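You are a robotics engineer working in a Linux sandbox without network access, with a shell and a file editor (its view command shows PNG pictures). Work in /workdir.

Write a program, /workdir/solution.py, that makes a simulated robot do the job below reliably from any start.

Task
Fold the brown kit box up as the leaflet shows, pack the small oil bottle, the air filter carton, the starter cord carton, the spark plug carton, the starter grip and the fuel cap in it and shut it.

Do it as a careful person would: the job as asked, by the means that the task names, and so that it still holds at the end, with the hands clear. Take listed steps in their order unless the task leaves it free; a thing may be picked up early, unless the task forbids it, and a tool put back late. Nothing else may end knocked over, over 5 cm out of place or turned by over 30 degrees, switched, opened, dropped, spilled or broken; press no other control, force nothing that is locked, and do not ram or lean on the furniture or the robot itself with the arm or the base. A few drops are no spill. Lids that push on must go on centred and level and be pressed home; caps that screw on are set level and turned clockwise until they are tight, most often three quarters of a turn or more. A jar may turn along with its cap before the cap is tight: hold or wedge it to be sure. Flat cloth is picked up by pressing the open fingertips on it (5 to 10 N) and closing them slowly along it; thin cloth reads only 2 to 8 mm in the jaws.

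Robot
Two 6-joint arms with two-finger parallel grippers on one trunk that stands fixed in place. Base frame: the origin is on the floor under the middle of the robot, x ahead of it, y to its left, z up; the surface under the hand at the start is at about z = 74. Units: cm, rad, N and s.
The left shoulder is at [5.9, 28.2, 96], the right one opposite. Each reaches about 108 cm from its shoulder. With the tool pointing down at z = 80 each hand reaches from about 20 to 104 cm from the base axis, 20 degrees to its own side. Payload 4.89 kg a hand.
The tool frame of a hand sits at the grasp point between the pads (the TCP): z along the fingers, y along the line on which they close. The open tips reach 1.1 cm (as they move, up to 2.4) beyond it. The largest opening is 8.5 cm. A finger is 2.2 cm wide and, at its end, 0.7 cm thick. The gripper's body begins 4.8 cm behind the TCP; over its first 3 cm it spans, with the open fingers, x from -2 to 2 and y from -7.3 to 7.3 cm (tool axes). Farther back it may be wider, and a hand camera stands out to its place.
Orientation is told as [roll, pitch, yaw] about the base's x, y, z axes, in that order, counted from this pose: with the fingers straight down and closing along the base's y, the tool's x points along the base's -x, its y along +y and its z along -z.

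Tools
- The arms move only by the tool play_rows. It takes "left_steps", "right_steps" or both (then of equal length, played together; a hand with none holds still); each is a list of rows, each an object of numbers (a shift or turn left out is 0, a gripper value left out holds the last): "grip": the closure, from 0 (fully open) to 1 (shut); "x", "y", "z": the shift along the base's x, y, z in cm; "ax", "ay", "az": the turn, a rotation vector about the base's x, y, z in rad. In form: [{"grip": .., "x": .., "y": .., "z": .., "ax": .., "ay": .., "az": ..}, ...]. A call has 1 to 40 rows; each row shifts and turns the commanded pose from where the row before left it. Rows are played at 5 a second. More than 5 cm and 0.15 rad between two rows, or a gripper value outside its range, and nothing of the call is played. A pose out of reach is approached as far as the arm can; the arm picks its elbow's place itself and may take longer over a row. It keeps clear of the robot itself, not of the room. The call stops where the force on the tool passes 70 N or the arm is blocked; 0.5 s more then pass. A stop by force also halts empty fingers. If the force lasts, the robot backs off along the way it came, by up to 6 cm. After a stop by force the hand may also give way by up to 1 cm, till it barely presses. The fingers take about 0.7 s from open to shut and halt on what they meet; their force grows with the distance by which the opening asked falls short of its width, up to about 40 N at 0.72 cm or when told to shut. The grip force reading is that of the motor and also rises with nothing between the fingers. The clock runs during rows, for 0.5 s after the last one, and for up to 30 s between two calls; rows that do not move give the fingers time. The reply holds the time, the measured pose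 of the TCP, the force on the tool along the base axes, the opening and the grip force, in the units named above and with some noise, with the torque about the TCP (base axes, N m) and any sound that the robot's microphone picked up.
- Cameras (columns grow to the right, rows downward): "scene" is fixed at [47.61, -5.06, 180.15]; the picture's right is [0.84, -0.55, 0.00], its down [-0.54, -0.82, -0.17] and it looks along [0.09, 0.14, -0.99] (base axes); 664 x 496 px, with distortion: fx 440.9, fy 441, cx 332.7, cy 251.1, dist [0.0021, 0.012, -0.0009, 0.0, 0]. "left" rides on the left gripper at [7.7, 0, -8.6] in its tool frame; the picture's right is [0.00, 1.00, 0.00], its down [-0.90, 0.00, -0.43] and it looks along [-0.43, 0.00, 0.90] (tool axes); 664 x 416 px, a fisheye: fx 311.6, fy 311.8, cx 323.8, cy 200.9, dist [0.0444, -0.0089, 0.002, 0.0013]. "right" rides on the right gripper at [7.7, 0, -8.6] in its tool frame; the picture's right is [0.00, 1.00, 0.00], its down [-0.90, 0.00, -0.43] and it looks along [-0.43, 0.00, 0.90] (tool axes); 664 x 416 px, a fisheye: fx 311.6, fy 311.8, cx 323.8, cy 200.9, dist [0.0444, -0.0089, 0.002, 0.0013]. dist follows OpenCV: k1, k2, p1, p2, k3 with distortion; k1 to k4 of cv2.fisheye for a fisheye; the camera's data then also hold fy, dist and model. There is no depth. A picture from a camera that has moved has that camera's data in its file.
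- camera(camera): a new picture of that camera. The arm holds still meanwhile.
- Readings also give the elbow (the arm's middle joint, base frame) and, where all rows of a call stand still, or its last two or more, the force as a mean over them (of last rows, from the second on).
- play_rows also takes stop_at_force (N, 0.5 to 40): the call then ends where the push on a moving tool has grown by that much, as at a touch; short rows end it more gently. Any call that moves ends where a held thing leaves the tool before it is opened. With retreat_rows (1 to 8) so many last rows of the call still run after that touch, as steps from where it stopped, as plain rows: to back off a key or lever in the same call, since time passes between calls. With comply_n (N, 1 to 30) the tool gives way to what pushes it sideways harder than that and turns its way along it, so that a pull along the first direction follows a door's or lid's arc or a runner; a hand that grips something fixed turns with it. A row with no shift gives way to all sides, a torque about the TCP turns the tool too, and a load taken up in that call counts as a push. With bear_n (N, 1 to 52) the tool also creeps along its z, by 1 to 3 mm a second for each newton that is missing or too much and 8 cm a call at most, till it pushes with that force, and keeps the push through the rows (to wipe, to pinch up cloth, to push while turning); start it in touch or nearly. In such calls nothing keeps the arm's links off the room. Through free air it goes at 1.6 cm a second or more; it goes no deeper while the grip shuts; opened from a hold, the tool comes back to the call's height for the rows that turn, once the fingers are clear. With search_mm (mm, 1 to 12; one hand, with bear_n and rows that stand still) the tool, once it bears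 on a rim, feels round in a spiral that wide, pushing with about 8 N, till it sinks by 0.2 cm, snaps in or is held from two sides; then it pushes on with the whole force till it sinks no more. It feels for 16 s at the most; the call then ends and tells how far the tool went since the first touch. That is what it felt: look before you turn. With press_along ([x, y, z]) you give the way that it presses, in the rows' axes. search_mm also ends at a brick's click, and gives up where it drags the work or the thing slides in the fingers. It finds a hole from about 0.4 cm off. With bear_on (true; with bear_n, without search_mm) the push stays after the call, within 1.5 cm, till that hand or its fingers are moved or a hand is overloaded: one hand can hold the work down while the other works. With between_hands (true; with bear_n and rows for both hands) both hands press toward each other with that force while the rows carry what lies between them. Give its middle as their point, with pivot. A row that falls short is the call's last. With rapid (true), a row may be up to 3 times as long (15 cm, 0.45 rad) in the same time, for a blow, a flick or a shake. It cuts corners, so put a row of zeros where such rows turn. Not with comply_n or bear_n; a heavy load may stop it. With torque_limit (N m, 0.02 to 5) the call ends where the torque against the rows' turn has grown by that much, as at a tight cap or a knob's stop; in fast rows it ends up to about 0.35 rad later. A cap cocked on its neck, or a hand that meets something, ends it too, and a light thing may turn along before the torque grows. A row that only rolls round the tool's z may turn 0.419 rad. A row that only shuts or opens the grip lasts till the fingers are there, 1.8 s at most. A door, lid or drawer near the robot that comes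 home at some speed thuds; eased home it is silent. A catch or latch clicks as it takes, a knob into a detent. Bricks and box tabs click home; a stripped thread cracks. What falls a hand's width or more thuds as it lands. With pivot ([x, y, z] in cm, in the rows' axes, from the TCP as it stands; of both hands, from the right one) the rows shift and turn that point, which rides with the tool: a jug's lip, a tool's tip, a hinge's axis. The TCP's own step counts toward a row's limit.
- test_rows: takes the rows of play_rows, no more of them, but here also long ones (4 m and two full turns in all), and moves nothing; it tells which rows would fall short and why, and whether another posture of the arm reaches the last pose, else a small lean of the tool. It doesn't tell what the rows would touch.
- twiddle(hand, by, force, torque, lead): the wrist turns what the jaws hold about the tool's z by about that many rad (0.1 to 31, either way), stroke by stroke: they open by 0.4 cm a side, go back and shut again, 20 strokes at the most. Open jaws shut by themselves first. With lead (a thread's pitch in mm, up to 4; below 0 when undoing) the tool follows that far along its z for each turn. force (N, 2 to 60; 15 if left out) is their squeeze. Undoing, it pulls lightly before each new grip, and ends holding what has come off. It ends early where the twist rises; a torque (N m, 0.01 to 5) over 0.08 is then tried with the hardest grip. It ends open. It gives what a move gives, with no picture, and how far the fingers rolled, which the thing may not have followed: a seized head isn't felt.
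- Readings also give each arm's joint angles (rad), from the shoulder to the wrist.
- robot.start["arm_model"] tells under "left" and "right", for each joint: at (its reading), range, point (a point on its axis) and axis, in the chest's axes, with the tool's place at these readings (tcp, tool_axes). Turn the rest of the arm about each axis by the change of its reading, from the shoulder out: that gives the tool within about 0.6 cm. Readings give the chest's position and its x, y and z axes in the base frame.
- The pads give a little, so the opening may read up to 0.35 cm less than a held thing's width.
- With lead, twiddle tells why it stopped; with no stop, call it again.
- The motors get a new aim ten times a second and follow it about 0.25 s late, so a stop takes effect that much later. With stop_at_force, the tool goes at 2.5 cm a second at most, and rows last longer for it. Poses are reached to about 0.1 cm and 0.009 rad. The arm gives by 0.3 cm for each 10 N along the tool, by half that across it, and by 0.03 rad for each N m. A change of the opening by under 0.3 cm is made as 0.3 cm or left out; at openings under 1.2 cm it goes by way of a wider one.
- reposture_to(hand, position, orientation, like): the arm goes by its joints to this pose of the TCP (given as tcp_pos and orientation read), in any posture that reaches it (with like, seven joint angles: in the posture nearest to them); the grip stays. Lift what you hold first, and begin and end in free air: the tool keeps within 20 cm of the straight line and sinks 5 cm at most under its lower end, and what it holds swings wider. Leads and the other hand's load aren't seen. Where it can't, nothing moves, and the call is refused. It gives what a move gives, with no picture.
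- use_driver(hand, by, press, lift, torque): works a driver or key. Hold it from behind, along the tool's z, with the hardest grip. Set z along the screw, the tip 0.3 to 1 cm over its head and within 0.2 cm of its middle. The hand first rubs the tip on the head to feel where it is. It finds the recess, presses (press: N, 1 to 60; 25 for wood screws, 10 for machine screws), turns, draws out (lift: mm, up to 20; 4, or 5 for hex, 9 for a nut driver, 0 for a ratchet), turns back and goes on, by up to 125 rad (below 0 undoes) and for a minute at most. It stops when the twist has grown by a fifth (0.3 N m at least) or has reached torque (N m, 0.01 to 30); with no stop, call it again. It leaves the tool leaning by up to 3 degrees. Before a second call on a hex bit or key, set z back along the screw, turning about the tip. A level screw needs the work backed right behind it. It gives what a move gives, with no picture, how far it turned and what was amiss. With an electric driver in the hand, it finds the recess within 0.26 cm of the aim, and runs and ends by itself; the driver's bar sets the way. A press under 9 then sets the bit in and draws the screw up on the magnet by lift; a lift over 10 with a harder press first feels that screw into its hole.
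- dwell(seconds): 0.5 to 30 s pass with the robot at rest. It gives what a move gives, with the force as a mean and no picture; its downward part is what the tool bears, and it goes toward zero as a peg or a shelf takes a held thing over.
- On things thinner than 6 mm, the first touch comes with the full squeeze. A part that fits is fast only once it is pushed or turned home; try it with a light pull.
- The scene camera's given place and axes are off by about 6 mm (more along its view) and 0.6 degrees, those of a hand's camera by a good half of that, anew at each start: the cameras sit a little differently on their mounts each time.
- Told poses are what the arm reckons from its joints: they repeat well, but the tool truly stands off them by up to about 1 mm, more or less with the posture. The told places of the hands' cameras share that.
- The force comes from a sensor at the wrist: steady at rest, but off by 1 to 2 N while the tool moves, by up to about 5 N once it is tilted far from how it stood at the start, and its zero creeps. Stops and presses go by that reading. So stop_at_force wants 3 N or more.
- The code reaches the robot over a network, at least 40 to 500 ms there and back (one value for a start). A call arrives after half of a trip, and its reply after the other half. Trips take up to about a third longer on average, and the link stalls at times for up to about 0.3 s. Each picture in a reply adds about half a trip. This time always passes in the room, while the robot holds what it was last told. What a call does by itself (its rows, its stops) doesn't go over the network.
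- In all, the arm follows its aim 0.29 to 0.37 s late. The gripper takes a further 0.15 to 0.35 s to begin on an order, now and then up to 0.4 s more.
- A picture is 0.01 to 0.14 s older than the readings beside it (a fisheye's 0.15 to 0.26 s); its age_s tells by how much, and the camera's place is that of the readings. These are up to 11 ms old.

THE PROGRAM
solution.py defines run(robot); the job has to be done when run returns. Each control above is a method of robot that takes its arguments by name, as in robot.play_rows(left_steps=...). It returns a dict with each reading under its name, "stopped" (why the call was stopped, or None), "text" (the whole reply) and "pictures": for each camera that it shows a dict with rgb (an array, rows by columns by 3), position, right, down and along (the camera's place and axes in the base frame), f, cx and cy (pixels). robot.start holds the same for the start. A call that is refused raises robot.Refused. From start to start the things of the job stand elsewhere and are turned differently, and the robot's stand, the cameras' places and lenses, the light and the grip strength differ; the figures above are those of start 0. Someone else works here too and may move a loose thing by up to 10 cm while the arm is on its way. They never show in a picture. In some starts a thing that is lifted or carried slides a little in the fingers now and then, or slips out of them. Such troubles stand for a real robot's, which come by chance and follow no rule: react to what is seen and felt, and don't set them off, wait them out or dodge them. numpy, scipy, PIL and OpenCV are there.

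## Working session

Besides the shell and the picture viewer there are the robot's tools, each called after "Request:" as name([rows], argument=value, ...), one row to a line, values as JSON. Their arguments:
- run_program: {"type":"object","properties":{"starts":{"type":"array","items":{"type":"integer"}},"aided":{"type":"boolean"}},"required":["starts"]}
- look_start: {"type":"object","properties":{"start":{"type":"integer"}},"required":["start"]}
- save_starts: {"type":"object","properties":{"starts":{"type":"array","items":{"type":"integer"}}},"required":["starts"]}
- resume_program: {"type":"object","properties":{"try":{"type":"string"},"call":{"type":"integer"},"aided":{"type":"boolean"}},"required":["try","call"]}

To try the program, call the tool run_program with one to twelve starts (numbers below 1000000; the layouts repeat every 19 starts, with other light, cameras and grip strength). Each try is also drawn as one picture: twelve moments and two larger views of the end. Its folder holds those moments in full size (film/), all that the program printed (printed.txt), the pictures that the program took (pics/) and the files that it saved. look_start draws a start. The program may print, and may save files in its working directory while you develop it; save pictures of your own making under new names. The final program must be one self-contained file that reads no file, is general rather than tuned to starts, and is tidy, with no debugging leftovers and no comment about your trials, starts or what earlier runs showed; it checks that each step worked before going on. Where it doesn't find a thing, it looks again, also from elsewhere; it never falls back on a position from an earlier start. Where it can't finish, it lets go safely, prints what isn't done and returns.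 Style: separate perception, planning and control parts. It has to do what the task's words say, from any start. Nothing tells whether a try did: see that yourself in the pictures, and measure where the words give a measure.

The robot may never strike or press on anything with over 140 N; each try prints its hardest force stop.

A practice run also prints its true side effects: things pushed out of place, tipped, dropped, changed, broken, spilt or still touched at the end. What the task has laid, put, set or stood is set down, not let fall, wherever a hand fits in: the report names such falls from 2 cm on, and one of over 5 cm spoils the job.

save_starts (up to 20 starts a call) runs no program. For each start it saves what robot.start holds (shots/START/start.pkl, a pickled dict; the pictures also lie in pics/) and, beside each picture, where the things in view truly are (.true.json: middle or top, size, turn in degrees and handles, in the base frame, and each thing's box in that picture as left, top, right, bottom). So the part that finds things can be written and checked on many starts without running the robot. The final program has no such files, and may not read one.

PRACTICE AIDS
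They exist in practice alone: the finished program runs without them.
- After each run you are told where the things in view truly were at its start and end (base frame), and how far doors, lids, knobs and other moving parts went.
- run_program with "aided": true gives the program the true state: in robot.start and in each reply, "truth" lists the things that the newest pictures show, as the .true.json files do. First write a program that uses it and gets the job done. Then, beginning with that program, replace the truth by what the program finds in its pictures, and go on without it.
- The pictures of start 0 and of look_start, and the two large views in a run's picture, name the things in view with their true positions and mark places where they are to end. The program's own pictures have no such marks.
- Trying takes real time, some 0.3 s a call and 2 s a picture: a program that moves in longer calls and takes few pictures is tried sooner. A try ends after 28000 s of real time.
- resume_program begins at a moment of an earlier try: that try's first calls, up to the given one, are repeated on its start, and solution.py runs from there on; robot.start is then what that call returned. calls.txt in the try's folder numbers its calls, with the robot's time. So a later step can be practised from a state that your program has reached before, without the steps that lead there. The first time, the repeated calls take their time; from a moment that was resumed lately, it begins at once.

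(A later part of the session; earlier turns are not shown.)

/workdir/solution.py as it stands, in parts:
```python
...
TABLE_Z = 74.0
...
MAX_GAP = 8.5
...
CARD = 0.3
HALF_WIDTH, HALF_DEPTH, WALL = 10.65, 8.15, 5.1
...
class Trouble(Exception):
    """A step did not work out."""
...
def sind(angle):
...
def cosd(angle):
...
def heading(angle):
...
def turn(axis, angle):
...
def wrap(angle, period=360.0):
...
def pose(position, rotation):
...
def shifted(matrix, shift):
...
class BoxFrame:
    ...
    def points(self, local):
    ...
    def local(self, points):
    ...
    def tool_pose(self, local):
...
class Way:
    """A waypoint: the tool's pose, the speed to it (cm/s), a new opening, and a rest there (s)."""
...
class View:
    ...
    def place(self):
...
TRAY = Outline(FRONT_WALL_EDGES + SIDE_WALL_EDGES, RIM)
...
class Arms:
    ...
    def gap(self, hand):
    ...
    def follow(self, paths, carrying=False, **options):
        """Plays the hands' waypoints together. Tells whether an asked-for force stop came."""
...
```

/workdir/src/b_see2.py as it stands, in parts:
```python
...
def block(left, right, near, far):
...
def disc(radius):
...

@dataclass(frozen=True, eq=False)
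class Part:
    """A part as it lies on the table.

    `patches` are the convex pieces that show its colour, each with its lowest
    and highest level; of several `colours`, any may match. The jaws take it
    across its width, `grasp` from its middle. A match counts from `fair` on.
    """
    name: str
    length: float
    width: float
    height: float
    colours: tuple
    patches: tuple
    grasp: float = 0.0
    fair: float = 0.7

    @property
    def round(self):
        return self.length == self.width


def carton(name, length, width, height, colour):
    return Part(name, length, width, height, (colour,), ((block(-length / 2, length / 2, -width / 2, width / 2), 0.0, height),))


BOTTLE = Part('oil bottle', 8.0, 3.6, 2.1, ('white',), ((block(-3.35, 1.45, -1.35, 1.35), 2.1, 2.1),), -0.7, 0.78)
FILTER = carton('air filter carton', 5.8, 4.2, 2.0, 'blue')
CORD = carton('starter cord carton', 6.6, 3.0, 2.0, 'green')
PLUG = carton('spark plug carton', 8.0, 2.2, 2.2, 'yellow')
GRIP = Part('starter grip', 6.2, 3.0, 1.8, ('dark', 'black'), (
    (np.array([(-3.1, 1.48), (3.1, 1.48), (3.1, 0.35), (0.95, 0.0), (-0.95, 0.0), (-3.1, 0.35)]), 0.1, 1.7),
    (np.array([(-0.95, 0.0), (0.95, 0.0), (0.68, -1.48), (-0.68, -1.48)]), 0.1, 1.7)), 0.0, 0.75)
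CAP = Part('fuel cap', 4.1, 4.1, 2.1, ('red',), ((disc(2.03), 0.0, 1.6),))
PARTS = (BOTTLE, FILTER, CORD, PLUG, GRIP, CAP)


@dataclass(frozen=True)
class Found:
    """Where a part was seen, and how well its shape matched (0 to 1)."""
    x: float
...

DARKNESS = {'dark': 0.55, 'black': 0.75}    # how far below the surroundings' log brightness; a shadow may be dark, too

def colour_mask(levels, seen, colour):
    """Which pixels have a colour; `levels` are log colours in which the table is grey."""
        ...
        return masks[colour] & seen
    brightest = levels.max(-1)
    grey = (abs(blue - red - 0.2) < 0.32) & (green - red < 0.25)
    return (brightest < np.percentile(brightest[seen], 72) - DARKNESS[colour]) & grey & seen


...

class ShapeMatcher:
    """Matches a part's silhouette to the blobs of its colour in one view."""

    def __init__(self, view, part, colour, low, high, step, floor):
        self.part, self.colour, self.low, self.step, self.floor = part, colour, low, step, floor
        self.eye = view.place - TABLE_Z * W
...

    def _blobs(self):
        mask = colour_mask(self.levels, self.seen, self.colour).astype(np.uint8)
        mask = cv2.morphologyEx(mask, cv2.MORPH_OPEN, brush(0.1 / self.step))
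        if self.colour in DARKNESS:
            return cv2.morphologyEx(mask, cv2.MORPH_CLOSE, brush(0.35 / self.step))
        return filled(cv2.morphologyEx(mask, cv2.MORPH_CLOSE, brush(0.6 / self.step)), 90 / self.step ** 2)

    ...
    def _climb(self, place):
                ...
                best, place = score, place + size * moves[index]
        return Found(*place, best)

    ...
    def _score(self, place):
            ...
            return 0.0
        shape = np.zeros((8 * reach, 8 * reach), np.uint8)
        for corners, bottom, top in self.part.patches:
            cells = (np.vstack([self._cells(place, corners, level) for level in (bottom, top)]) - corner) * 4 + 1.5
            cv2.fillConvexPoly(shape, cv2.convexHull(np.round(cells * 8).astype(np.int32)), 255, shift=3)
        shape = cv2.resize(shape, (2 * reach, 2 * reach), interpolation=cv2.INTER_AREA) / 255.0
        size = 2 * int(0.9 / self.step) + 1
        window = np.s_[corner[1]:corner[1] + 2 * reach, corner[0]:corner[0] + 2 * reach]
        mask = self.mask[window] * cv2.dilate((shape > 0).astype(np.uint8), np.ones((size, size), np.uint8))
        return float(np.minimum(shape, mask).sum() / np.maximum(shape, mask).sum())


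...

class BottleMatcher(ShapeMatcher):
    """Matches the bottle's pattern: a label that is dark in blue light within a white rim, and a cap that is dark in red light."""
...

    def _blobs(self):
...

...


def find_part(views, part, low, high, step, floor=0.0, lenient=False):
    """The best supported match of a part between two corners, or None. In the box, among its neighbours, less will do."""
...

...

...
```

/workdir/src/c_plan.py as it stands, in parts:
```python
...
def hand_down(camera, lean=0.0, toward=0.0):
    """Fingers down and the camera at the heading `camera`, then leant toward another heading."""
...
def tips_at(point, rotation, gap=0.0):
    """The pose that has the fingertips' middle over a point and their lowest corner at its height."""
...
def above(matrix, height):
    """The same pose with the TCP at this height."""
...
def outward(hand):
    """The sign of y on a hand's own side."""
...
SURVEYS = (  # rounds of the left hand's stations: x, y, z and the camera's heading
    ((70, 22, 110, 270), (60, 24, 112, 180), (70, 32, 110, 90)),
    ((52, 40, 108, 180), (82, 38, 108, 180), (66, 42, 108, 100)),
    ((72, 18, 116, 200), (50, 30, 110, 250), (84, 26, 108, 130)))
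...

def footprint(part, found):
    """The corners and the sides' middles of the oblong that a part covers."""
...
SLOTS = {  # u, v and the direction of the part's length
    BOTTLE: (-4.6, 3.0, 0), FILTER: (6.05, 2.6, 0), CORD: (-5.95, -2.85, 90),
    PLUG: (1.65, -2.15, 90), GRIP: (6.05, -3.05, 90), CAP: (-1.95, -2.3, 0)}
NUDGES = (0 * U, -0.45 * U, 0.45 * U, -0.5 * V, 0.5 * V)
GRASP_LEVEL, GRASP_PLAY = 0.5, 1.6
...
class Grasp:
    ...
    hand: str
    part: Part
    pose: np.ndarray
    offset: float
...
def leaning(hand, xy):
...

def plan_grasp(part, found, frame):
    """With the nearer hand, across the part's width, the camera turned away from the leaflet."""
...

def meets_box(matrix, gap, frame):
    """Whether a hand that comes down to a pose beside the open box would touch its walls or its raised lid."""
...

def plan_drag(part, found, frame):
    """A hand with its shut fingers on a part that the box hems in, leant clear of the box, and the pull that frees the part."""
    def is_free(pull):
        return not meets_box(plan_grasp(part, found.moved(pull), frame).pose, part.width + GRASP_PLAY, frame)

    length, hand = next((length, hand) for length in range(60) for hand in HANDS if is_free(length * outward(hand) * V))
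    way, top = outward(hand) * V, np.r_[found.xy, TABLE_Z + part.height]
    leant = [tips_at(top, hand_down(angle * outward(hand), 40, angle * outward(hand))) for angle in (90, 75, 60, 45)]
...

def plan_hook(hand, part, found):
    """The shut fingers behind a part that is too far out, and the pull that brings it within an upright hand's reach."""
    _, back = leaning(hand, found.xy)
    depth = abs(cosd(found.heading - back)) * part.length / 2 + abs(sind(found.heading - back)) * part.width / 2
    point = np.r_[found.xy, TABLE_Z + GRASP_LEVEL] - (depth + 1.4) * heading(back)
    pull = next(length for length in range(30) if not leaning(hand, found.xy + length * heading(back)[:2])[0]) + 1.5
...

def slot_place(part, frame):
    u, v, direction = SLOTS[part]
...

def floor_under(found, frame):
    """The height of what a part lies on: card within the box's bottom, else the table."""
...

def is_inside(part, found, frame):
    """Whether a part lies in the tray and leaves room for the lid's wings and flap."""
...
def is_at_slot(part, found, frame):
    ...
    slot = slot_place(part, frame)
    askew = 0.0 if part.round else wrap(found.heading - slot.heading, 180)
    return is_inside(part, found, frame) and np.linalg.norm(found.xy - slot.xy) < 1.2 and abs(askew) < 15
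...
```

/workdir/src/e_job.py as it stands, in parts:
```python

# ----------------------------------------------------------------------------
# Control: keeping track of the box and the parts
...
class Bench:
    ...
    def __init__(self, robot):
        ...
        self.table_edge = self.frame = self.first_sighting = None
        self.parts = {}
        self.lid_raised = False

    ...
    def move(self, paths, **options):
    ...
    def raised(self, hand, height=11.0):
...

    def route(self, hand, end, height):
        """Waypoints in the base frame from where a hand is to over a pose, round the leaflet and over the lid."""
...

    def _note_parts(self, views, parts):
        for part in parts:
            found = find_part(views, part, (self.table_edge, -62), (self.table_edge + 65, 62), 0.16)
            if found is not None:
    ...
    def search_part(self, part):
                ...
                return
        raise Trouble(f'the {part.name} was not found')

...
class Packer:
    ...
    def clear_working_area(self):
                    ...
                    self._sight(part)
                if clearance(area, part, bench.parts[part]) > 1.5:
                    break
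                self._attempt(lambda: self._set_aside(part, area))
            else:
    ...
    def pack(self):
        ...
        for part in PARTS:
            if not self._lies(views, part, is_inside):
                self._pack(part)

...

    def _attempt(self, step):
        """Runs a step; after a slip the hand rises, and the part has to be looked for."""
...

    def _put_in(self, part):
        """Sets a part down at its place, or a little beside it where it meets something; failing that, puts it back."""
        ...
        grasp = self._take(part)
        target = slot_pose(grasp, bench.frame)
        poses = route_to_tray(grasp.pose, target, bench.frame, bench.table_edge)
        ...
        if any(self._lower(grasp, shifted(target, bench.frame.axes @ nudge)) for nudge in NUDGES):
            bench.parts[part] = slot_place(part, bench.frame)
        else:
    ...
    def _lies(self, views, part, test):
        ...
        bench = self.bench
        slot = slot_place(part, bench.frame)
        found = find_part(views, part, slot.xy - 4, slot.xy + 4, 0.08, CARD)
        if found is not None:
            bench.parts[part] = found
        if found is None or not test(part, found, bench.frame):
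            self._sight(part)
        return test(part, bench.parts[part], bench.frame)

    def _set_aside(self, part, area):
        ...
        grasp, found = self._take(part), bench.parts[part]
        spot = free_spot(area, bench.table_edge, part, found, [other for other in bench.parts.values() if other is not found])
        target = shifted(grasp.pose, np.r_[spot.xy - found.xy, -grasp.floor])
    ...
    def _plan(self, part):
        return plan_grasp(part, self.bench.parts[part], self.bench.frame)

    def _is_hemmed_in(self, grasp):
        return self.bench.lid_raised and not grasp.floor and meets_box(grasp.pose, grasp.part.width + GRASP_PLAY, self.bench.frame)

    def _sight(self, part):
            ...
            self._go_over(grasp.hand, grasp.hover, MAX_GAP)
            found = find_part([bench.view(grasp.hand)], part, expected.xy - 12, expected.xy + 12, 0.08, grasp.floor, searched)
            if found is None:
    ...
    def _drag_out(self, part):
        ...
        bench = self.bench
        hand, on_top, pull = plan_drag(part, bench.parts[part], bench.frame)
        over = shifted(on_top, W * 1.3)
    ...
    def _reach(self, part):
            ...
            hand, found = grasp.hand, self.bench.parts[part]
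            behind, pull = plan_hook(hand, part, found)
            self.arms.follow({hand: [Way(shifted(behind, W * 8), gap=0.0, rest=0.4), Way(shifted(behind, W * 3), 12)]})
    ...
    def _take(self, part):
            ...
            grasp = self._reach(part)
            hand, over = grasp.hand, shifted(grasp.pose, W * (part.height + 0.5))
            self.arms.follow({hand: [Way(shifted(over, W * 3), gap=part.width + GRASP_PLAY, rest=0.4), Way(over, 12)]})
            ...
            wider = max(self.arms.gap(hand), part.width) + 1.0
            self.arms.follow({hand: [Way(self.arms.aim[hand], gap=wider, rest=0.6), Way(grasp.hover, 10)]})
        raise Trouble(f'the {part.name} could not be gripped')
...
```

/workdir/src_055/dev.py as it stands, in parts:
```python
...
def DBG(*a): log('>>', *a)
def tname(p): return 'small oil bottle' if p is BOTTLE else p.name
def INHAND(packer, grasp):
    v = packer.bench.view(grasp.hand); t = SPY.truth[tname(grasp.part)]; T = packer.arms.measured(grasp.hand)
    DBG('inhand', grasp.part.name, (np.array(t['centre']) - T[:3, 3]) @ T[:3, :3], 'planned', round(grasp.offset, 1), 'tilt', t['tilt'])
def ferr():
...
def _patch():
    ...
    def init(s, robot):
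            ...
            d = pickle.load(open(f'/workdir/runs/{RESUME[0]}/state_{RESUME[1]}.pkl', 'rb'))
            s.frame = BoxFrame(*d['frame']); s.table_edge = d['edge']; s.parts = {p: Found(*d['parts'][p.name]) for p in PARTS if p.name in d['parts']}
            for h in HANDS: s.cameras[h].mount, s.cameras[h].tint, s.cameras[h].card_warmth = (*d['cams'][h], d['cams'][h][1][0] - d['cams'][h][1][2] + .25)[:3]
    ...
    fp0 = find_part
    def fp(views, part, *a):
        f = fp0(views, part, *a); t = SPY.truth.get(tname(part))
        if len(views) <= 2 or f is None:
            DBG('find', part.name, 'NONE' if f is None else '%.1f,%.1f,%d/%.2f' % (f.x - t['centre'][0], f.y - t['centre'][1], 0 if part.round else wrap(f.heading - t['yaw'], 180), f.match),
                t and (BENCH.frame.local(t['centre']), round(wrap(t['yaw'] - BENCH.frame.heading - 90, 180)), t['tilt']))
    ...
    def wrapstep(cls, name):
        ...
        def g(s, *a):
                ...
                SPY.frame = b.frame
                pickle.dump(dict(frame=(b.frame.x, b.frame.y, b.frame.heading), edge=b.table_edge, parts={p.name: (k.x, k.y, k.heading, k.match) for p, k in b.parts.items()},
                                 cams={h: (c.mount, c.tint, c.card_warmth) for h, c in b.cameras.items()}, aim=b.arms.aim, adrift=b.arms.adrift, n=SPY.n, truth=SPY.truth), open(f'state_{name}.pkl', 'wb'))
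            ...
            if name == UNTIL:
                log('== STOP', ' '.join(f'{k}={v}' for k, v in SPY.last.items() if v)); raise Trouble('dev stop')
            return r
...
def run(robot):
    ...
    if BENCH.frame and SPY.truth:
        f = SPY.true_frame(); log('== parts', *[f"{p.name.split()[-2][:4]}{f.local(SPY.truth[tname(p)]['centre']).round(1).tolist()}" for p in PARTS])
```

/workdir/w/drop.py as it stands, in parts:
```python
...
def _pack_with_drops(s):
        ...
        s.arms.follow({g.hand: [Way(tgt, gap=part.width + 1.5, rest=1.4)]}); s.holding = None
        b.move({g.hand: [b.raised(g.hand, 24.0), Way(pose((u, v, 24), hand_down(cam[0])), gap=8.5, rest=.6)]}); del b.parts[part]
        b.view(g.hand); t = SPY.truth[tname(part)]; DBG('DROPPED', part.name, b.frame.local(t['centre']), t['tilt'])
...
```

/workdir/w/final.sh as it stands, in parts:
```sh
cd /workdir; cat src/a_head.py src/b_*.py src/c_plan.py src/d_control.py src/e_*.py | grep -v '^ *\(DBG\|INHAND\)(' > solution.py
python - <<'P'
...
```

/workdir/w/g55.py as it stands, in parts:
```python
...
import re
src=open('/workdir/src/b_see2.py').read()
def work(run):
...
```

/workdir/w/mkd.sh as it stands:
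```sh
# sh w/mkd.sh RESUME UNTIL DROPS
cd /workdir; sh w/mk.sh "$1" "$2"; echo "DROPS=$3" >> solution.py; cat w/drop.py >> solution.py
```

Request:
resume_program(try="053_start69", call=141, aided=true)

```text
start 69: the program ran to its end; ended at 596 s after 94 calls; force stops 0; side effects: kit cord was dropped, not set down; kit cap was dropped, not set down; kit filter was dropped, not set down; kit plug was dropped, not set down; kit grip was dropped, not set down; kit oil was dropped, not set down; picture: runs/060_start69/film.png
truly, at the start (base frame, cm): brown kit box middle [55.9, 17.7, 74.1], turned -165.0 degrees; small oil bottle middle [58.7, -26.5, 75.0], turned 90.0 degrees; brown kit box inside top [56.0, 17.5, 74.3], turned -165.0 degrees; air filter carton middle [77.1, 50.1, 75.0], turned 8.0 degrees; starter cord carton middle [74.3, 40.7, 75.0], turned 178.0 degrees; spark plug carton middle [46.7, 41.9, 75.1], turned -114.0 degrees; starter grip middle [44.7, -20.3, 74.9], turned -130.0 degrees; fuel cap middle [72.1, -25.6, 75.0], turned 19.0 degrees; brown kit box right lid wing middle [49.6, -6.0, 74.1], turned to 0.0 degrees (shut 90.0, open 0.0); brown kit box lid middle [61.3, -2.5, 74.1], turned to 0.0 degrees (shut 90.0, open 0.0); brown kit box lid flap middle [63.8, -11.9, 74.1], turned to 0.0 degrees (shut 90.0, open 0.0); brown kit box right back ear middle [45.9, 4.0, 74.1], turned to 0.0 degrees (shut 90.0, open 0.0); brown kit box back wall middle [58.7, 7.3, 74.1], turned to -0.0 degrees (shut 90.0, open 0.0); brown kit box left lid wing middle [73.1, 0.3, 74.1], turned to 0.0 degrees (shut 90.0, open 0.0); brown kit box inner wall middle [51.7, 33.6, 74.1], turned to -0.0 degrees (shut 90.0, open 0.0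); brown kit box wall top middle [52.4, 30.9, 74.1], turned to -0.0 degrees (shut 90.0, open 0.0)
truly, at the end (base frame, cm): brown kit box middle [53.0, 4.9, 78.9], turned -179.0 degrees; small oil bottle middle [70.0, 0.2, 75.0], turned 53.0 degrees; brown kit box inside top [53.0, 4.7, 78.9], turned -179.0 degrees; air filter carton middle [49.4, 19.4, 75.0], turned -175.0 degrees; starter cord carton middle [67.1, 17.2, 75.0], turned 41.0 degrees; spark plug carton middle [56.5, -11.0, 75.4], turned -87.0 degrees; starter grip middle [68.2, -13.4, 74.9], turned -59.0 degrees; fuel cap middle [53.6, -5.8, 75.4], turned 57.0 degrees; brown kit box wall top middle [53.0, 8.4, 87.6], turned to 90.7 degrees (shut 90.0, open 0.0); brown kit box front wall middle [52.9, 10.1, 85.7], turned to 89.4 degrees (shut 90.0, open 0.0); brown kit box inner wall middle [53.0, 9.5, 85.3], turned to 88.5 degrees (shut 90.0, open 0.0); brown kit box left side middle [63.7, 3.6, 81.0], turned to 89.9 degrees (shut 90.0, open 0.0); brown kit box left lid wing middle [63.4, -14.7, 76.1], turned to 96.1 degrees (shut 90.0, open 0.0); brown kit box right side middle [42.4, 3.2, 81.0], turned to 89.3 degrees (shut 90.0, open 0.0); brown kit box left back ear middle [61.0, -2.9, 76.4], turned to 87.5 degrees (shut 90.0, open 0.0); brown kit box lid flap middle [53.5, -23.6, 75.7], turned to 48.7 degrees (shut 90.0, open 0.0)
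truly, parts that move: brown kit box right lid wing turns from 90 (shut) to 0 (open) degrees: 0 at the start, 0 to 172 on the way, 99.7 at the end; brown kit box lid turns from 90 (shut) to 0 (open) degrees: 0 at the start, -0.3 to 0.2 on the way, -0 at the end; brown kit box lid flap turns from 90 (shut) to 0 (open) degrees: 0 at the start, 0 to 56.4 on the way, 48.7 at the end; brown kit box right back ear turns from 90 (shut) to 0 (open) degrees: 0 at the start, -35.9 to 157.5 on the way, 84.7 at the end; brown kit box back wall turns from 90 (shut) to 0 (open) degrees: -0 at the start, -0.1 to 86 on the way, 35.3 at the end; brown kit box left lid wing turns from 90 (shut) to 0 (open) degrees: 0 at the start, 0 to 166.4 on the way, 96.1 at the end; brown kit box inner wall turns from 90 (shut) to 0 (open) degrees: -0 at the start, -0.7 to 109 on the way, 88.5 at the end; brown kit box wall top turns from 90 (shut) to 0 (open) degrees: -0 at the start, -0 to 97.6 on the way, 90.7 at the end
Stopped because the box was not found again. Not done: packing, shutting the lid.
```

```bash
cd /workdir; grep -E 'DROPPED|dropped|box=' runs/060_start69/log.txt | sed 's/.*\(box=.*\)/\1/' | cut -c1-150 | head -30
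```

```text
box=(53.1, 6.2, 74.1, -180.0, 0)
>> DROPPED oil bottle [-16.78   6.06   1.  ] 180
>> DROPPED air filter carton [  3.64 -13.33   1.  ] 180
>> DROPPED starter cord carton [-14.04 -10.97   1.  ] 0
box=(53.0, 4.9, 78.9, -179.0, 35)
>> DROPPED spark plug carton [-2.98 17.03  1.4 ] 0
>> DROPPED starter grip [-14.86  19.64   0.9 ] 180
>> DROPPED fuel cap [-0.33 11.91  1.4 ] 166
== dropped call 221
box=(53.0, 4.9, 78.9, -179.0, 35) bw=35 rbe=85 lbe=88 rs=89 ls=90 lfe=90
box=(53.0, 4.9, 78.9, -179.0, 35) bw=35 rbe=85 lbe=88 rs=89 ls=90 lfe=90
```

```bash
cd /workdir; cp -r src src_060; python - <<'P'
import sys
sys.path.insert(0,'/workdir/w'); from ed import *
print(open('/workdir/w/ed.py').read())
P
grep -n 'part' src/b_see.py; cat w/fake2.py
```

```text
import re,sys
def sub(f,a,b,n=1):
    s=open('/workdir/src/'+f).read()
    assert s.count(a)>=1,(f,a[:60]); assert n!=1 or s.count(a)==1,(f,a[:60],s.count(a))
    open('/workdir/src/'+f,'w').write(s.replace(a,b))
def cut(f,a,b,new):
    """replace from marker a up to (not including) marker b"""
    s=open('/workdir/src/'+f).read(); i=s.index(a); j=s.index(b,i+1) if b else len(s)
    open('/workdir/src/'+f,'w').write(s[:i]+new+s[j:])

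142:    """The rough place between two corners at which the outlines best part card from table."""
import sys,types,os; sys.path.insert(0,'/workdir/w')
from fake import *
os.chdir('/workdir')
src=''.join(open('src/'+f).read() for f in sorted(os.listdir('src')) if f[1]=='_')
for i in map(int,sys.argv[1:]):
    m=types.ModuleType('sol'); sys.modules['sol']=m; exec(src,m.__dict__); T=truth(i); f=Fake(i,False); b=T['brown kit box']; B=[]
    m.DBG=m.INHAND=lambda *a:None; m.View=lambda *a:None; m.fit_box=m.learn_colours=lambda *a,**k:None
    m.support=lambda *a:1.; m.card_share=lambda *a:0.; m.Arms.clicks=property(lambda s:f.n,lambda s,v:None)
    m.find_table_edge=lambda v:b['centre'][0]-21; m.search_box=lambda *a:m.BoxFrame(*b['centre'][:2],b['yaw']+90)
    i0=m.Bench.__init__
    def init(s,r): i0(s,r); B.append(s)
    m.Bench.__init__=init; m.is_at_slot=m.is_inside=lambda *a:True
    def fp(v,p,*a):
        t=T['small oil bottle' if p is m.BOTTLE else p.name]; return B[0].parts.get(p) or m.Found(*t['centre'][:2],t['yaw'],1.)
    m.find_part=fp; m.Arms.GIVE=0; rng=np.random.default_rng(0)
    m.Arms.force=lambda s,h:np.array([0,0,30+100.*f.n]); m.Arms.gap=lambda s,h:f.g[h]+.6 if f.g[h]>.1 else .5
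    if os.environ.get('PATCH'): exec(os.environ['PATCH'])
    pr=f.play_rows; out=[]
    def play(**kw):
        import traceback
        r=pr(**kw); c,e=f.worst[-1]; j7=max(abs(a.q[5]) for a in f.arm.values())
        if c<float(os.environ.get("C",4.5)) or e>.1 or j7>2.9: out.append('%s:c%.1f%s%s'%('/'.join(f'{k.name[-9:]}{k.lineno}' for k in traceback.extract_stack()[2:-1] if k.name not in('follow','move','<lambda>','<genexpr>','_attempt')),c,' reach%.1f'%e if e>.1 else '',' j7 %.2f'%j7 if j7>2.9 else ''))
        return r
    f.play_rows=play; m.print=lambda *a:out.append(a[0][:60]); m.run(f); print(i,'calls',f.n,'t',round(f.t),out,flush=True)
```

```bash
cd /workdir; python - <<'P'
import sys,re
sys.path.insert(0,'/workdir/w'); from ed import *
f='b_see2.py'
cut(f,'@dataclass(frozen=True, eq=False)\nclass Part:','DARKNESS =','''@dataclass(frozen=True, eq=False)
class Shape:
    """A part as it lies on the table.

    `patches` are the convex pieces that show its colour, each with its lowest
    and highest level; of several `colours`, any may match. The jaws take it
    across its width, `grasp` from its middle. A match counts from `fair` on.
    """
    length: float
    width: float
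    height: float
    colours: tuple
    patches: tuple
    grasp: float = 0.0
    fair: float = 0.7

    @property
    def round(self):
        return self.length == self.width


def cuboid(length, width, height, *colours):
    return Shape(length, width, height, colours, ((block(-length / 2, length / 2, -width / 2, width / 2), 0.0, height),))


def bare_bottle(width, height):
    """The bottle with its label out of sight: a white body and a black cap."""
    body, cap = (block(-4.0, 2.1, -width / 2, width / 2), 0.3, height), (block(2.1, 4.0, -0.7, 0.7), height / 2, height / 2 + 0.4)
    return Shape(8.0, width, height, ('white and black',), (body, cap), -0.7)


LABELLED_BOTTLE = Shape(8.0, 3.6, 2.1, ('label',), ((block(-3.35, 1.45, -1.35, 1.35), 2.1, 2.1),), -0.7, 0.78)
T_GRIP = Shape(6.2, 3.0, 1.8, ('dark', 'black'), (
    (np.array([(-3.1, 1.48), (3.1, 1.48), (3.1, 0.35), (0.95, 0.0), (-0.95, 0.0), (-3.1, 0.35)]), 0.1, 1.7),
    (np.array([(-0.95, 0.0), (0.95, 0.0), (0.68, -1.48), (-0.68, -1.48)]), 0.1, 1.7)), 0.0, 0.75)
PARTS = {  # each part's usual shape, then those that it may show after a fall
    'oil bottle': (LABELLED_BOTTLE, bare_bottle(3.6, 2.1), bare_bottle(2.1, 3.6)),
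    'air filter carton': (cuboid(5.8, 4.2, 2.0, 'blue'), cuboid(5.8, 2.0, 4.2, 'blue')),
    'starter cord carton': (cuboid(6.6, 3.0, 2.0, 'green'), cuboid(6.6, 2.0, 3.0, 'green')),
    'spark plug carton': (cuboid(8.0, 2.2, 2.2, 'yellow'),),
    'starter grip': (T_GRIP, cuboid(6.2, 1.8, 2.0, 'dark', 'black')),
    'fuel cap': (Shape(4.1, 4.1, 2.1, ('red',), ((disc(2.03), 0.0, 1.6),)), cuboid(3.9, 1.8, 3.6, 'red'))}


@dataclass(frozen=True)
class Found:
    """The shape that a part showed, where it was seen, and how well it matched (0 to 1)."""
    shape: Shape
    x: float
    y: float
    heading: float
    match: float = 0.0

    @property
    def xy(self):
        return np.array([self.x, self.y])

    def moved(self, shift):
        return Found(self.shape, self.x + shift[0], self.y + shift[1], self.heading)


''')
s=open('src/'+f).read()
i=s.index('class ShapeMatcher'); j=s.index('def find_part')
m=s[i:j].replace('shape = np.zeros','outline = np.zeros').replace('fillConvexPoly(shape','fillConvexPoly(outline').replace('shape = cv2.resize(shape','outline = cv2.resize(outline').replace('(shape > 0)','(outline > 0)').replace('(shape, mask)','(outline, mask)')
m=m.replace('self.part','self.shape').replace('view, part,','view, shape,').replace('= part, colour','= shape, colour').replace('part.height','shape.height').replace('Found(*place','Found(self.shape, *place')
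m=m.replace('class BottleMatcher','class LabelMatcher')
s=s[:i]+m+'''def find_part(views, shapes, low, high, step, floor=0.0, lenient=False):
    """The best supported match of a part's shapes between two corners, or None. In the box, among its neighbours, less will do."""
    low, high, allowance = np.subtract(low, 6.5), np.add(high, 6.5), 0.12 if floor or lenient else 0.0
    matchers = [(LabelMatcher if colour == 'label' else ShapeMatcher)(view, shape, colour, low, high, step, floor)
                for view in views for shape in shapes for colour in shape.colours]

    def margin(found):
        return found.match - found.shape.fair + allowance

    def backing(found):
        return sum(margin(other) ** 2 for other in matches if other.shape is found.shape and np.linalg.norm(other.xy - found.xy) < 2.0)

    matches = [found for matcher in matchers for found in matcher.matches() if margin(found) > 0]
    return max(matches, key=lambda found: backing(found) + 0.01 * found.match, default=None)
'''
s=s.replace('''    def _blobs(self):
        mask = colour_mask(self.levels, self.seen, self.colour).astype(np.uint8)
''','''    def _blobs(self):
        mask = colour_mask(self.levels, self.seen, self.colour).astype(np.uint8)
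''')
open('src/'+f,'w').write(s)

f='c_plan.py'
cut(f,'def footprint(','# ------','''def footprint(found):
    """The corners and the sides' middles of the oblong that a part covers."""
    along, across = found.shape.length / 2, found.shape.width / 2
    corners = block(-along, along, -across, across) @ turn(W, found.heading)[:2, :2].T + found.xy
    return np.vstack([corners, (corners + np.roll(corners, 1, 0)) / 2])


def clearance(area, found):
    """How far a part lies outside a polygon."""
    return min(-cv2.pointPolygonTest(area, tuple(map(float, point)), True) for point in footprint(found))


def free_spot(area, table_edge, found, others):
    """The nearest place for a part, on its own side, that is clear of the working area and the other parts."""
    spots = [replace(found, x=table_edge + x, y=y * np.sign(found.y)) for x in range(7, 31) for y in range(20, 53)]
    spots.sort(key=lambda spot: np.linalg.norm(spot.xy - found.xy))
    for room, spacing in ((4.5, 9.5), (3.0, 8.0)):
        for spot in spots:
            if all(np.linalg.norm(spot.xy - other.xy) > spacing for other in others) and clearance(area, spot) > room:
                return spot
    raise Trouble('no free spot was found for a part')


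''')
sub(f,'''    BOTTLE: (-4.6, 3.0, 0), FILTER: (6.05, 2.6, 0), CORD: (-5.95, -2.85, 90),
    PLUG: (1.65, -2.15, 90), GRIP: (6.05, -3.05, 90), CAP: (-1.95, -2.3, 0)}''','''    'oil bottle': (-4.6, 3.0, 0), 'air filter carton': (6.05, 2.6, 0), 'starter cord carton': (-5.95, -2.85, 90),
    'spark plug carton': (1.65, -2.15, 90), 'starter grip': (6.05, -3.05, 90), 'fuel cap': (-1.95, -2.3, 0)}''')
sub(f,'    part: Part\n','    shape: Shape\n')
cut(f,'def plan_grasp(','def meets_box','''def plan_grasp(found, frame):
    """With the nearer hand, across the part's width, the camera turned away from the leaflet."""
    shape, hand, floor = found.shape, 'left' if found.y > frame.y else 'right', floor_under(found, frame)
    liked = 150 * outward(hand)
    camera = liked if shape.round else liked + wrap(found.heading - liked, 180)
    point = np.r_[found.xy, TABLE_Z + floor + GRASP_LEVEL] + shape.grasp * heading(found.heading)
    rotation = hand_down(camera, *leaning(hand, point[:2]))
    return Grasp(hand, shape, tips_at(point, rotation, shape.width), -shape.grasp * cosd(found.heading - camera), floor)


''')
sub(f,'def plan_drag(part, found, frame)','def plan_drag(found, frame)')
sub(f,'plan_grasp(part, found.moved(pull), frame).pose, part.width + GRASP_PLAY','plan_grasp(found.moved(pull), frame).pose, found.shape.width + GRASP_PLAY')
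sub(f,'TABLE_Z + part.height]','TABLE_Z + found.shape.height]')
sub(f,'def plan_hook(hand, part, found)','def plan_hook(hand, found)')
sub(f,'    depth = abs(cosd(found.heading - back)) * part.length / 2 + abs(sind(found.heading - back)) * part.width / 2\n','    depth = ((found.xy - footprint(found)) @ heading(back)[:2]).max()\n')
cut(f,'def slot_place(','def floor_under','''def slot_place(part, shape, frame):
    u, v, direction = SLOTS[part]
    return Found(shape, *frame.points([u, v, 0.0])[:2], frame.heading + 90 + direction)


def slot_pose(part, grasp, frame):
    """The tool's pose with the part on the box's floor at its own place."""
    u, v, direction = SLOTS[part]
    camera = direction * (1 if grasp.hand == frame.lid_hand else -1)
    point = np.array([u, v, CARD + GRASP_LEVEL]) - grasp.offset * heading(camera)
    return frame.tool_pose(tips_at(point, hand_down(camera), grasp.shape.width))


''')
cut(f,'def is_inside(','def route(','''def is_inside(found, frame):
    """Whether a part lies in the tray and leaves room for the lid's wings and flap."""
    u, v, _ = frame.local(np.c_[footprint(found), np.zeros(8)]).T
    return abs(u).max() < 9.7 and v.min() > -7.0 and v.max() < HALF_DEPTH


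def is_at_slot(part, found, frame):
    """Whether a part in the tray also leaves the other parts their places."""
    slot = slot_place(part, found.shape, frame)
    askew = 0.0 if found.shape.round else wrap(found.heading - slot.heading, 180)
    return is_inside(found, frame) and np.linalg.norm(found.xy - slot.xy) < 1.2 and abs(askew) < 15


''')

f='e_job.py'
sub(f,'        self.parts = {}\n','        self.parts, self.fallen = {}, set()\n')
sub(f,'''    def _note_parts(self, views, parts):
        for part in parts:
            found = find_part(views, part, (''','''    def shapes(self, part):
        return PARTS[part] if part in self.fallen else PARTS[part][:1]

    def _note_parts(self, views, parts):
        for part in parts:
            found = find_part(views, self.shapes(part), (''')
s=open('src/'+f).read().replace('{part.name}','{part}'); open('src/'+f,'w').write(s)
sub(f,'clearance(area, part, bench.parts[part])','clearance(area, bench.parts[part])')
sub(f,'self._attempt(lambda: self._set_aside(part, area))','self._attempt(self._set_aside, part, area)')
sub(f,'''            if not self._lies(views, part, is_inside):
''','''            if not self._lies(views, part, lambda found: is_inside(found, self.bench.frame)):
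''')
cut(f,'    def _attempt(','    def _put_in','''    def _attempt(self, step, part, *arguments):
        """Runs a step with a part; after a slip the hand rises, and the part has to be looked for."""
        bench = self.bench
        try:
            step(part, *arguments)
        except Slip:
            hand, self.holding = self.holding.hand, None
            del bench.parts[part]
            bench.fallen.add(part)
            bench.move({hand: [bench.raised(hand, 22.0)]})

    def _pack(self, part):
        """Returns the views that were taken once the part lay at its place."""
        for _ in range(self.TRIES):
            self._attempt(self._put_in, part)
            views = self.bench.locate_box(TRAY)
            if self._lies(views, part, lambda found: is_at_slot(part, found, self.bench.frame)):
                return views
        raise Trouble(f'the {part} is not packed')

''')
sub(f,'slot_pose(grasp, bench.frame)','slot_pose(part, grasp, bench.frame)')
sub(f,'bench.parts[part] = slot_place(part, bench.frame)','bench.parts[part] = slot_place(part, grasp.shape, bench.frame)')
sub(f,'''        slot = slot_place(part, bench.frame)
        found = find_part(views, part, slot.xy - 4, slot.xy + 4, 0.08, CARD)
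''','''        shapes = bench.shapes(part)
        slot = slot_place(part, shapes[0], bench.frame)
        found = find_part(views, shapes, slot.xy - 4, slot.xy + 4, 0.08, CARD)
''')
sub(f,'not test(part, found, bench.frame)','not test(found)')
sub(f,'return test(part, bench.parts[part], bench.frame)','return test(bench.parts[part])')
sub(f,'bench.table_edge, part, found, [','bench.table_edge, found, [')
sub(f,'plan_grasp(part, self.bench.parts[part]','plan_grasp(self.bench.parts[part]')
sub(f,'grasp.part.width','grasp.shape.width',2)
sub(f,'''            found = find_part([bench.view(grasp.hand)], part, expected''','''            found = find_part([bench.view(grasp.hand)], bench.shapes(part), expected''')
sub(f,'plan_drag(part, bench.parts','plan_drag(bench.parts')
sub(f,'plan_hook(hand, part, found)','plan_hook(hand, found)')
cut(f,'            hand, over = grasp.hand, shifted(grasp.pose, W * (part.height','            self.arms.follow({hand: [Way(self.arms.aim[hand], gap=wider','''            hand, width, over = grasp.hand, grasp.shape.width, shifted(grasp.pose, W * (grasp.shape.height + 0.5))
            self.arms.follow({hand: [Way(shifted(over, W * 3), gap=width + GRASP_PLAY, rest=0.4), Way(over, 12)]})
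            if not self.arms.follow({hand: [Way(grasp.pose, 2.5)]}, stop_at_force=5.0):
                self.arms.follow({hand: [Way(grasp.pose, gap=width - 0.7, rest=1.0)]})
                if abs(self.arms.gap(hand) - width + 0.1) < 0.35:
                    self.holding = grasp
                    return grasp
            wider = max(self.arms.gap(hand), width) + 1.0
''')
f='dev.py'
sub(f,"def tname(p): return 'small oil bottle' if p is BOTTLE else p.name","def pname(sh): return next(p for p in PARTS if sh in PARTS[p])\ndef tname(p): return 'small oil bottle' if p == 'oil bottle' else p\nBOTTLE, FILTER, CORD, PLUG, GRIP, CAP = PARTS")
sub(f,'tname(grasp.part)','tname(pname(grasp.shape))'); sub(f,'grasp.part.name','pname(grasp.shape)')
sub(f,"{p: Found(*d['parts'][p.name]) for p in PARTS if p.name in d['parts']}","{p: Found(PARTS[p][0], *d['parts'][p]) for p in PARTS if p in d['parts']}")
sub(f,"""    def fp(views, part, *a):
        f = fp0(views, part, *a); t""","""    def fp(views, shapes, *a):
        part = pname(shapes[0]); f = fp0(views, shapes, *a); t""")
sub(f,"DBG('find', part.name, 'NONE'","DBG('find', part + ('#%d' % shapes.index(f.shape) if f and len(shapes) > 1 else ''), 'NONE'"); sub(f,'0 if part.round','0 if f.shape.round')
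sub(f,"parts={p.name: (k.x","parts={p: (k.x"); sub(f,"p.name.split()","p.split()")
f='b_see2.py'
sub(f,'''    brightest = levels.max(-1)
''','''    if colour == 'white and black':
        return colour_mask(levels, seen, 'black') | (blue > np.median(blue[seen]) + 0.2) & seen
    brightest = levels.max(-1)
''')
sub(f,'''        if self.colour in DARKNESS:
            return''','''        if self.colour in (*DARKNESS, 'white and black'):
            return''')
s=open('w/fake2.py').read()
s=s.replace("""        t=T['small oil bottle' if p is m.BOTTLE else p.name]; return B[0].parts.get(p) or m.Found(*t""","""        sh=p[0]; p=next(k for k in m.PARTS if sh in m.PARTS[k]); t=T['small oil bottle' if p=='oil bottle' else p]; return B[0].parts.get(p) or m.Found(sh,*t""")
open('w/fake2.py','w').write(s)
s=open('w/drop.py').read().replace('part.width','g.shape.width').replace('part.name','part').replace('del b.parts[part]','del b.parts[part]; b.fallen.add(part)'); open('w/drop.py','w').write(s)
P
sh w/final.sh; python w/fake2.py 0 9 2>&1 | tail; grep -n 'part\.\|Part\b' src/*.py | grep -v '"""'
cat > w/tumble.py <<'P'

# dev: tumble the parts right after the survey, then look for them
def _tumble(s):
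    b = s.bench; A = s.arms; rng = np.random.default_rng(int(abs(b.frame.x * 1000)))
    todo = [p for p in (BOTTLE, FILTER, CORD, GRIP, CAP) if s._plan(p).upright]
    for part in todo:
        try:
            g = s._reach(part); h = g.hand; sh = g.shape; f = b.parts[part]
            flip = part == BOTTLE and rng.random() < .6
            if flip: g = s._take(part); wide = sh.width; P = g.pose
            else:
                cam = 150 * outward(h); cam += wrap(f.heading + 90 - cam, 180); wide = sh.length
                P = tips_at(np.r_[f.xy, 74.4], hand_down(cam), wide)
                A.follow({h: [Way(shifted(P, W * 5), gap=min(8.5, wide + 1.5), rest=.6), Way(P, 4), Way(P, gap=wide - .7, rest=1.2)]})
            spot = np.array([np.clip(f.x, b.table_edge + 16, b.table_edge + 26), f.y])
            R = hand_down(0, 72 if flip else 66, 0)
            R = hand_down(outward(h) * 90, 72, 0) if flip else hand_down(outward(h) * 90, 72, outward(h) * 90)
            T = pose(np.r_[spot, 74 + 14], R) if flip else tips_at(np.r_[spot, 74 + sh.width / 2 + .3], R, wide)
            A.follow({h: [Way(above(P, 74 + 14)), Way(pose(np.r_[spot, 74 + 14], hand_down(outward(h) * 90))), Way(above(T, 74 + 14)), Way(T, 8), Way(T, gap=8.5, rest=1.2), Way(above(T, 74 + 16), 8), Way(pose(np.r_[spot, 74 + 22], hand_down(outward(h) * 90)), rest=.4)]})
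            s.holding = None; b.view(h); t = SPY.truth[tname(part)]; DBG('DROPPED', part, t['centre'], t['tilt'])
        except Trouble as e:
            DBG('TROUBLE', part, e); A.follow({h: [Way(A.aim[h], gap=8.5, rest=1), Way(above(A.aim[h], 74 + 20)), Way(pose(np.r_[A.aim[h][:2, 3], 74 + 22], hand_down(outward(h) * 90)))]})
        b.fallen.add(part); b.parts.pop(part, None)
    views = b.look_round(SURVEYS[0]); b._note_parts(views, todo)
    for part in todo:
        t = SPY.truth[tname(part)]; f = b.parts.get(part)
        DBG('SEARCH', part, t['tilt'], t['centre'][2], f and (PARTS[part].index(f.shape), (f.xy - t['centre'][:2]).round(1), round(f.match, 2)))
        if f is None or np.linalg.norm(f.xy - t['centre'][:2]) > 3: b.parts[part] = Found(PARTS[part][0], *t['centre'][:2], t['yaw'])
        g = s._plan(part); s._go_over(g.hand, g.hover, MAX_GAP); e = b.parts[part]
        f = find_part([b.view(g.hand)], b.shapes(part), e.xy - 12, e.xy + 12, .08, 0., True)
        if f and np.linalg.norm(f.xy - t['centre'][:2]) < 1:
            b.parts[part] = f; g = s._plan(part); h = g.hand
            A.follow({h: [Way(shifted(g.pose, W * 7), gap=g.shape.width + 1.6, rest=.4), Way(shifted(g.pose, W * 4.7))]})
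            if not A.follow({h: [Way(g.pose, 2.5)]}, stop_at_force=5.): A.follow({h: [Way(g.pose, gap=max(0, g.shape.width - 1.), rest=1.)]}); DBG('GAP', part, g.shape.width, A.gap(h))
            else: DBG('BUMP', part)
            A.follow({h: [Way(A.aim[h], gap=g.shape.width + 1.6, rest=.8), Way(g.hover)]})
    raise Trouble('dev stop')
Packer.clear_working_area = _tumble
P
sh w/mk.sh; cat w/tumble.py >> solution.py
```

```text
unused ['_', '__init__', 'run']
1790 lines, widest 140 0 over 140
0 calls 239 t 596 ['old_front1677/oll_front1699/_play1187:c3.4', 'old_front1677/oll_front1705/_play1187:c4.4', 'The box is folded, packed and shut.']
9 calls 237 t 594 ['old_front1677/oll_front1699/_play1187:c3.4', 'old_front1677/oll_front1705/_play1187:c4.4', 'The box is folded, packed and shut.']
```

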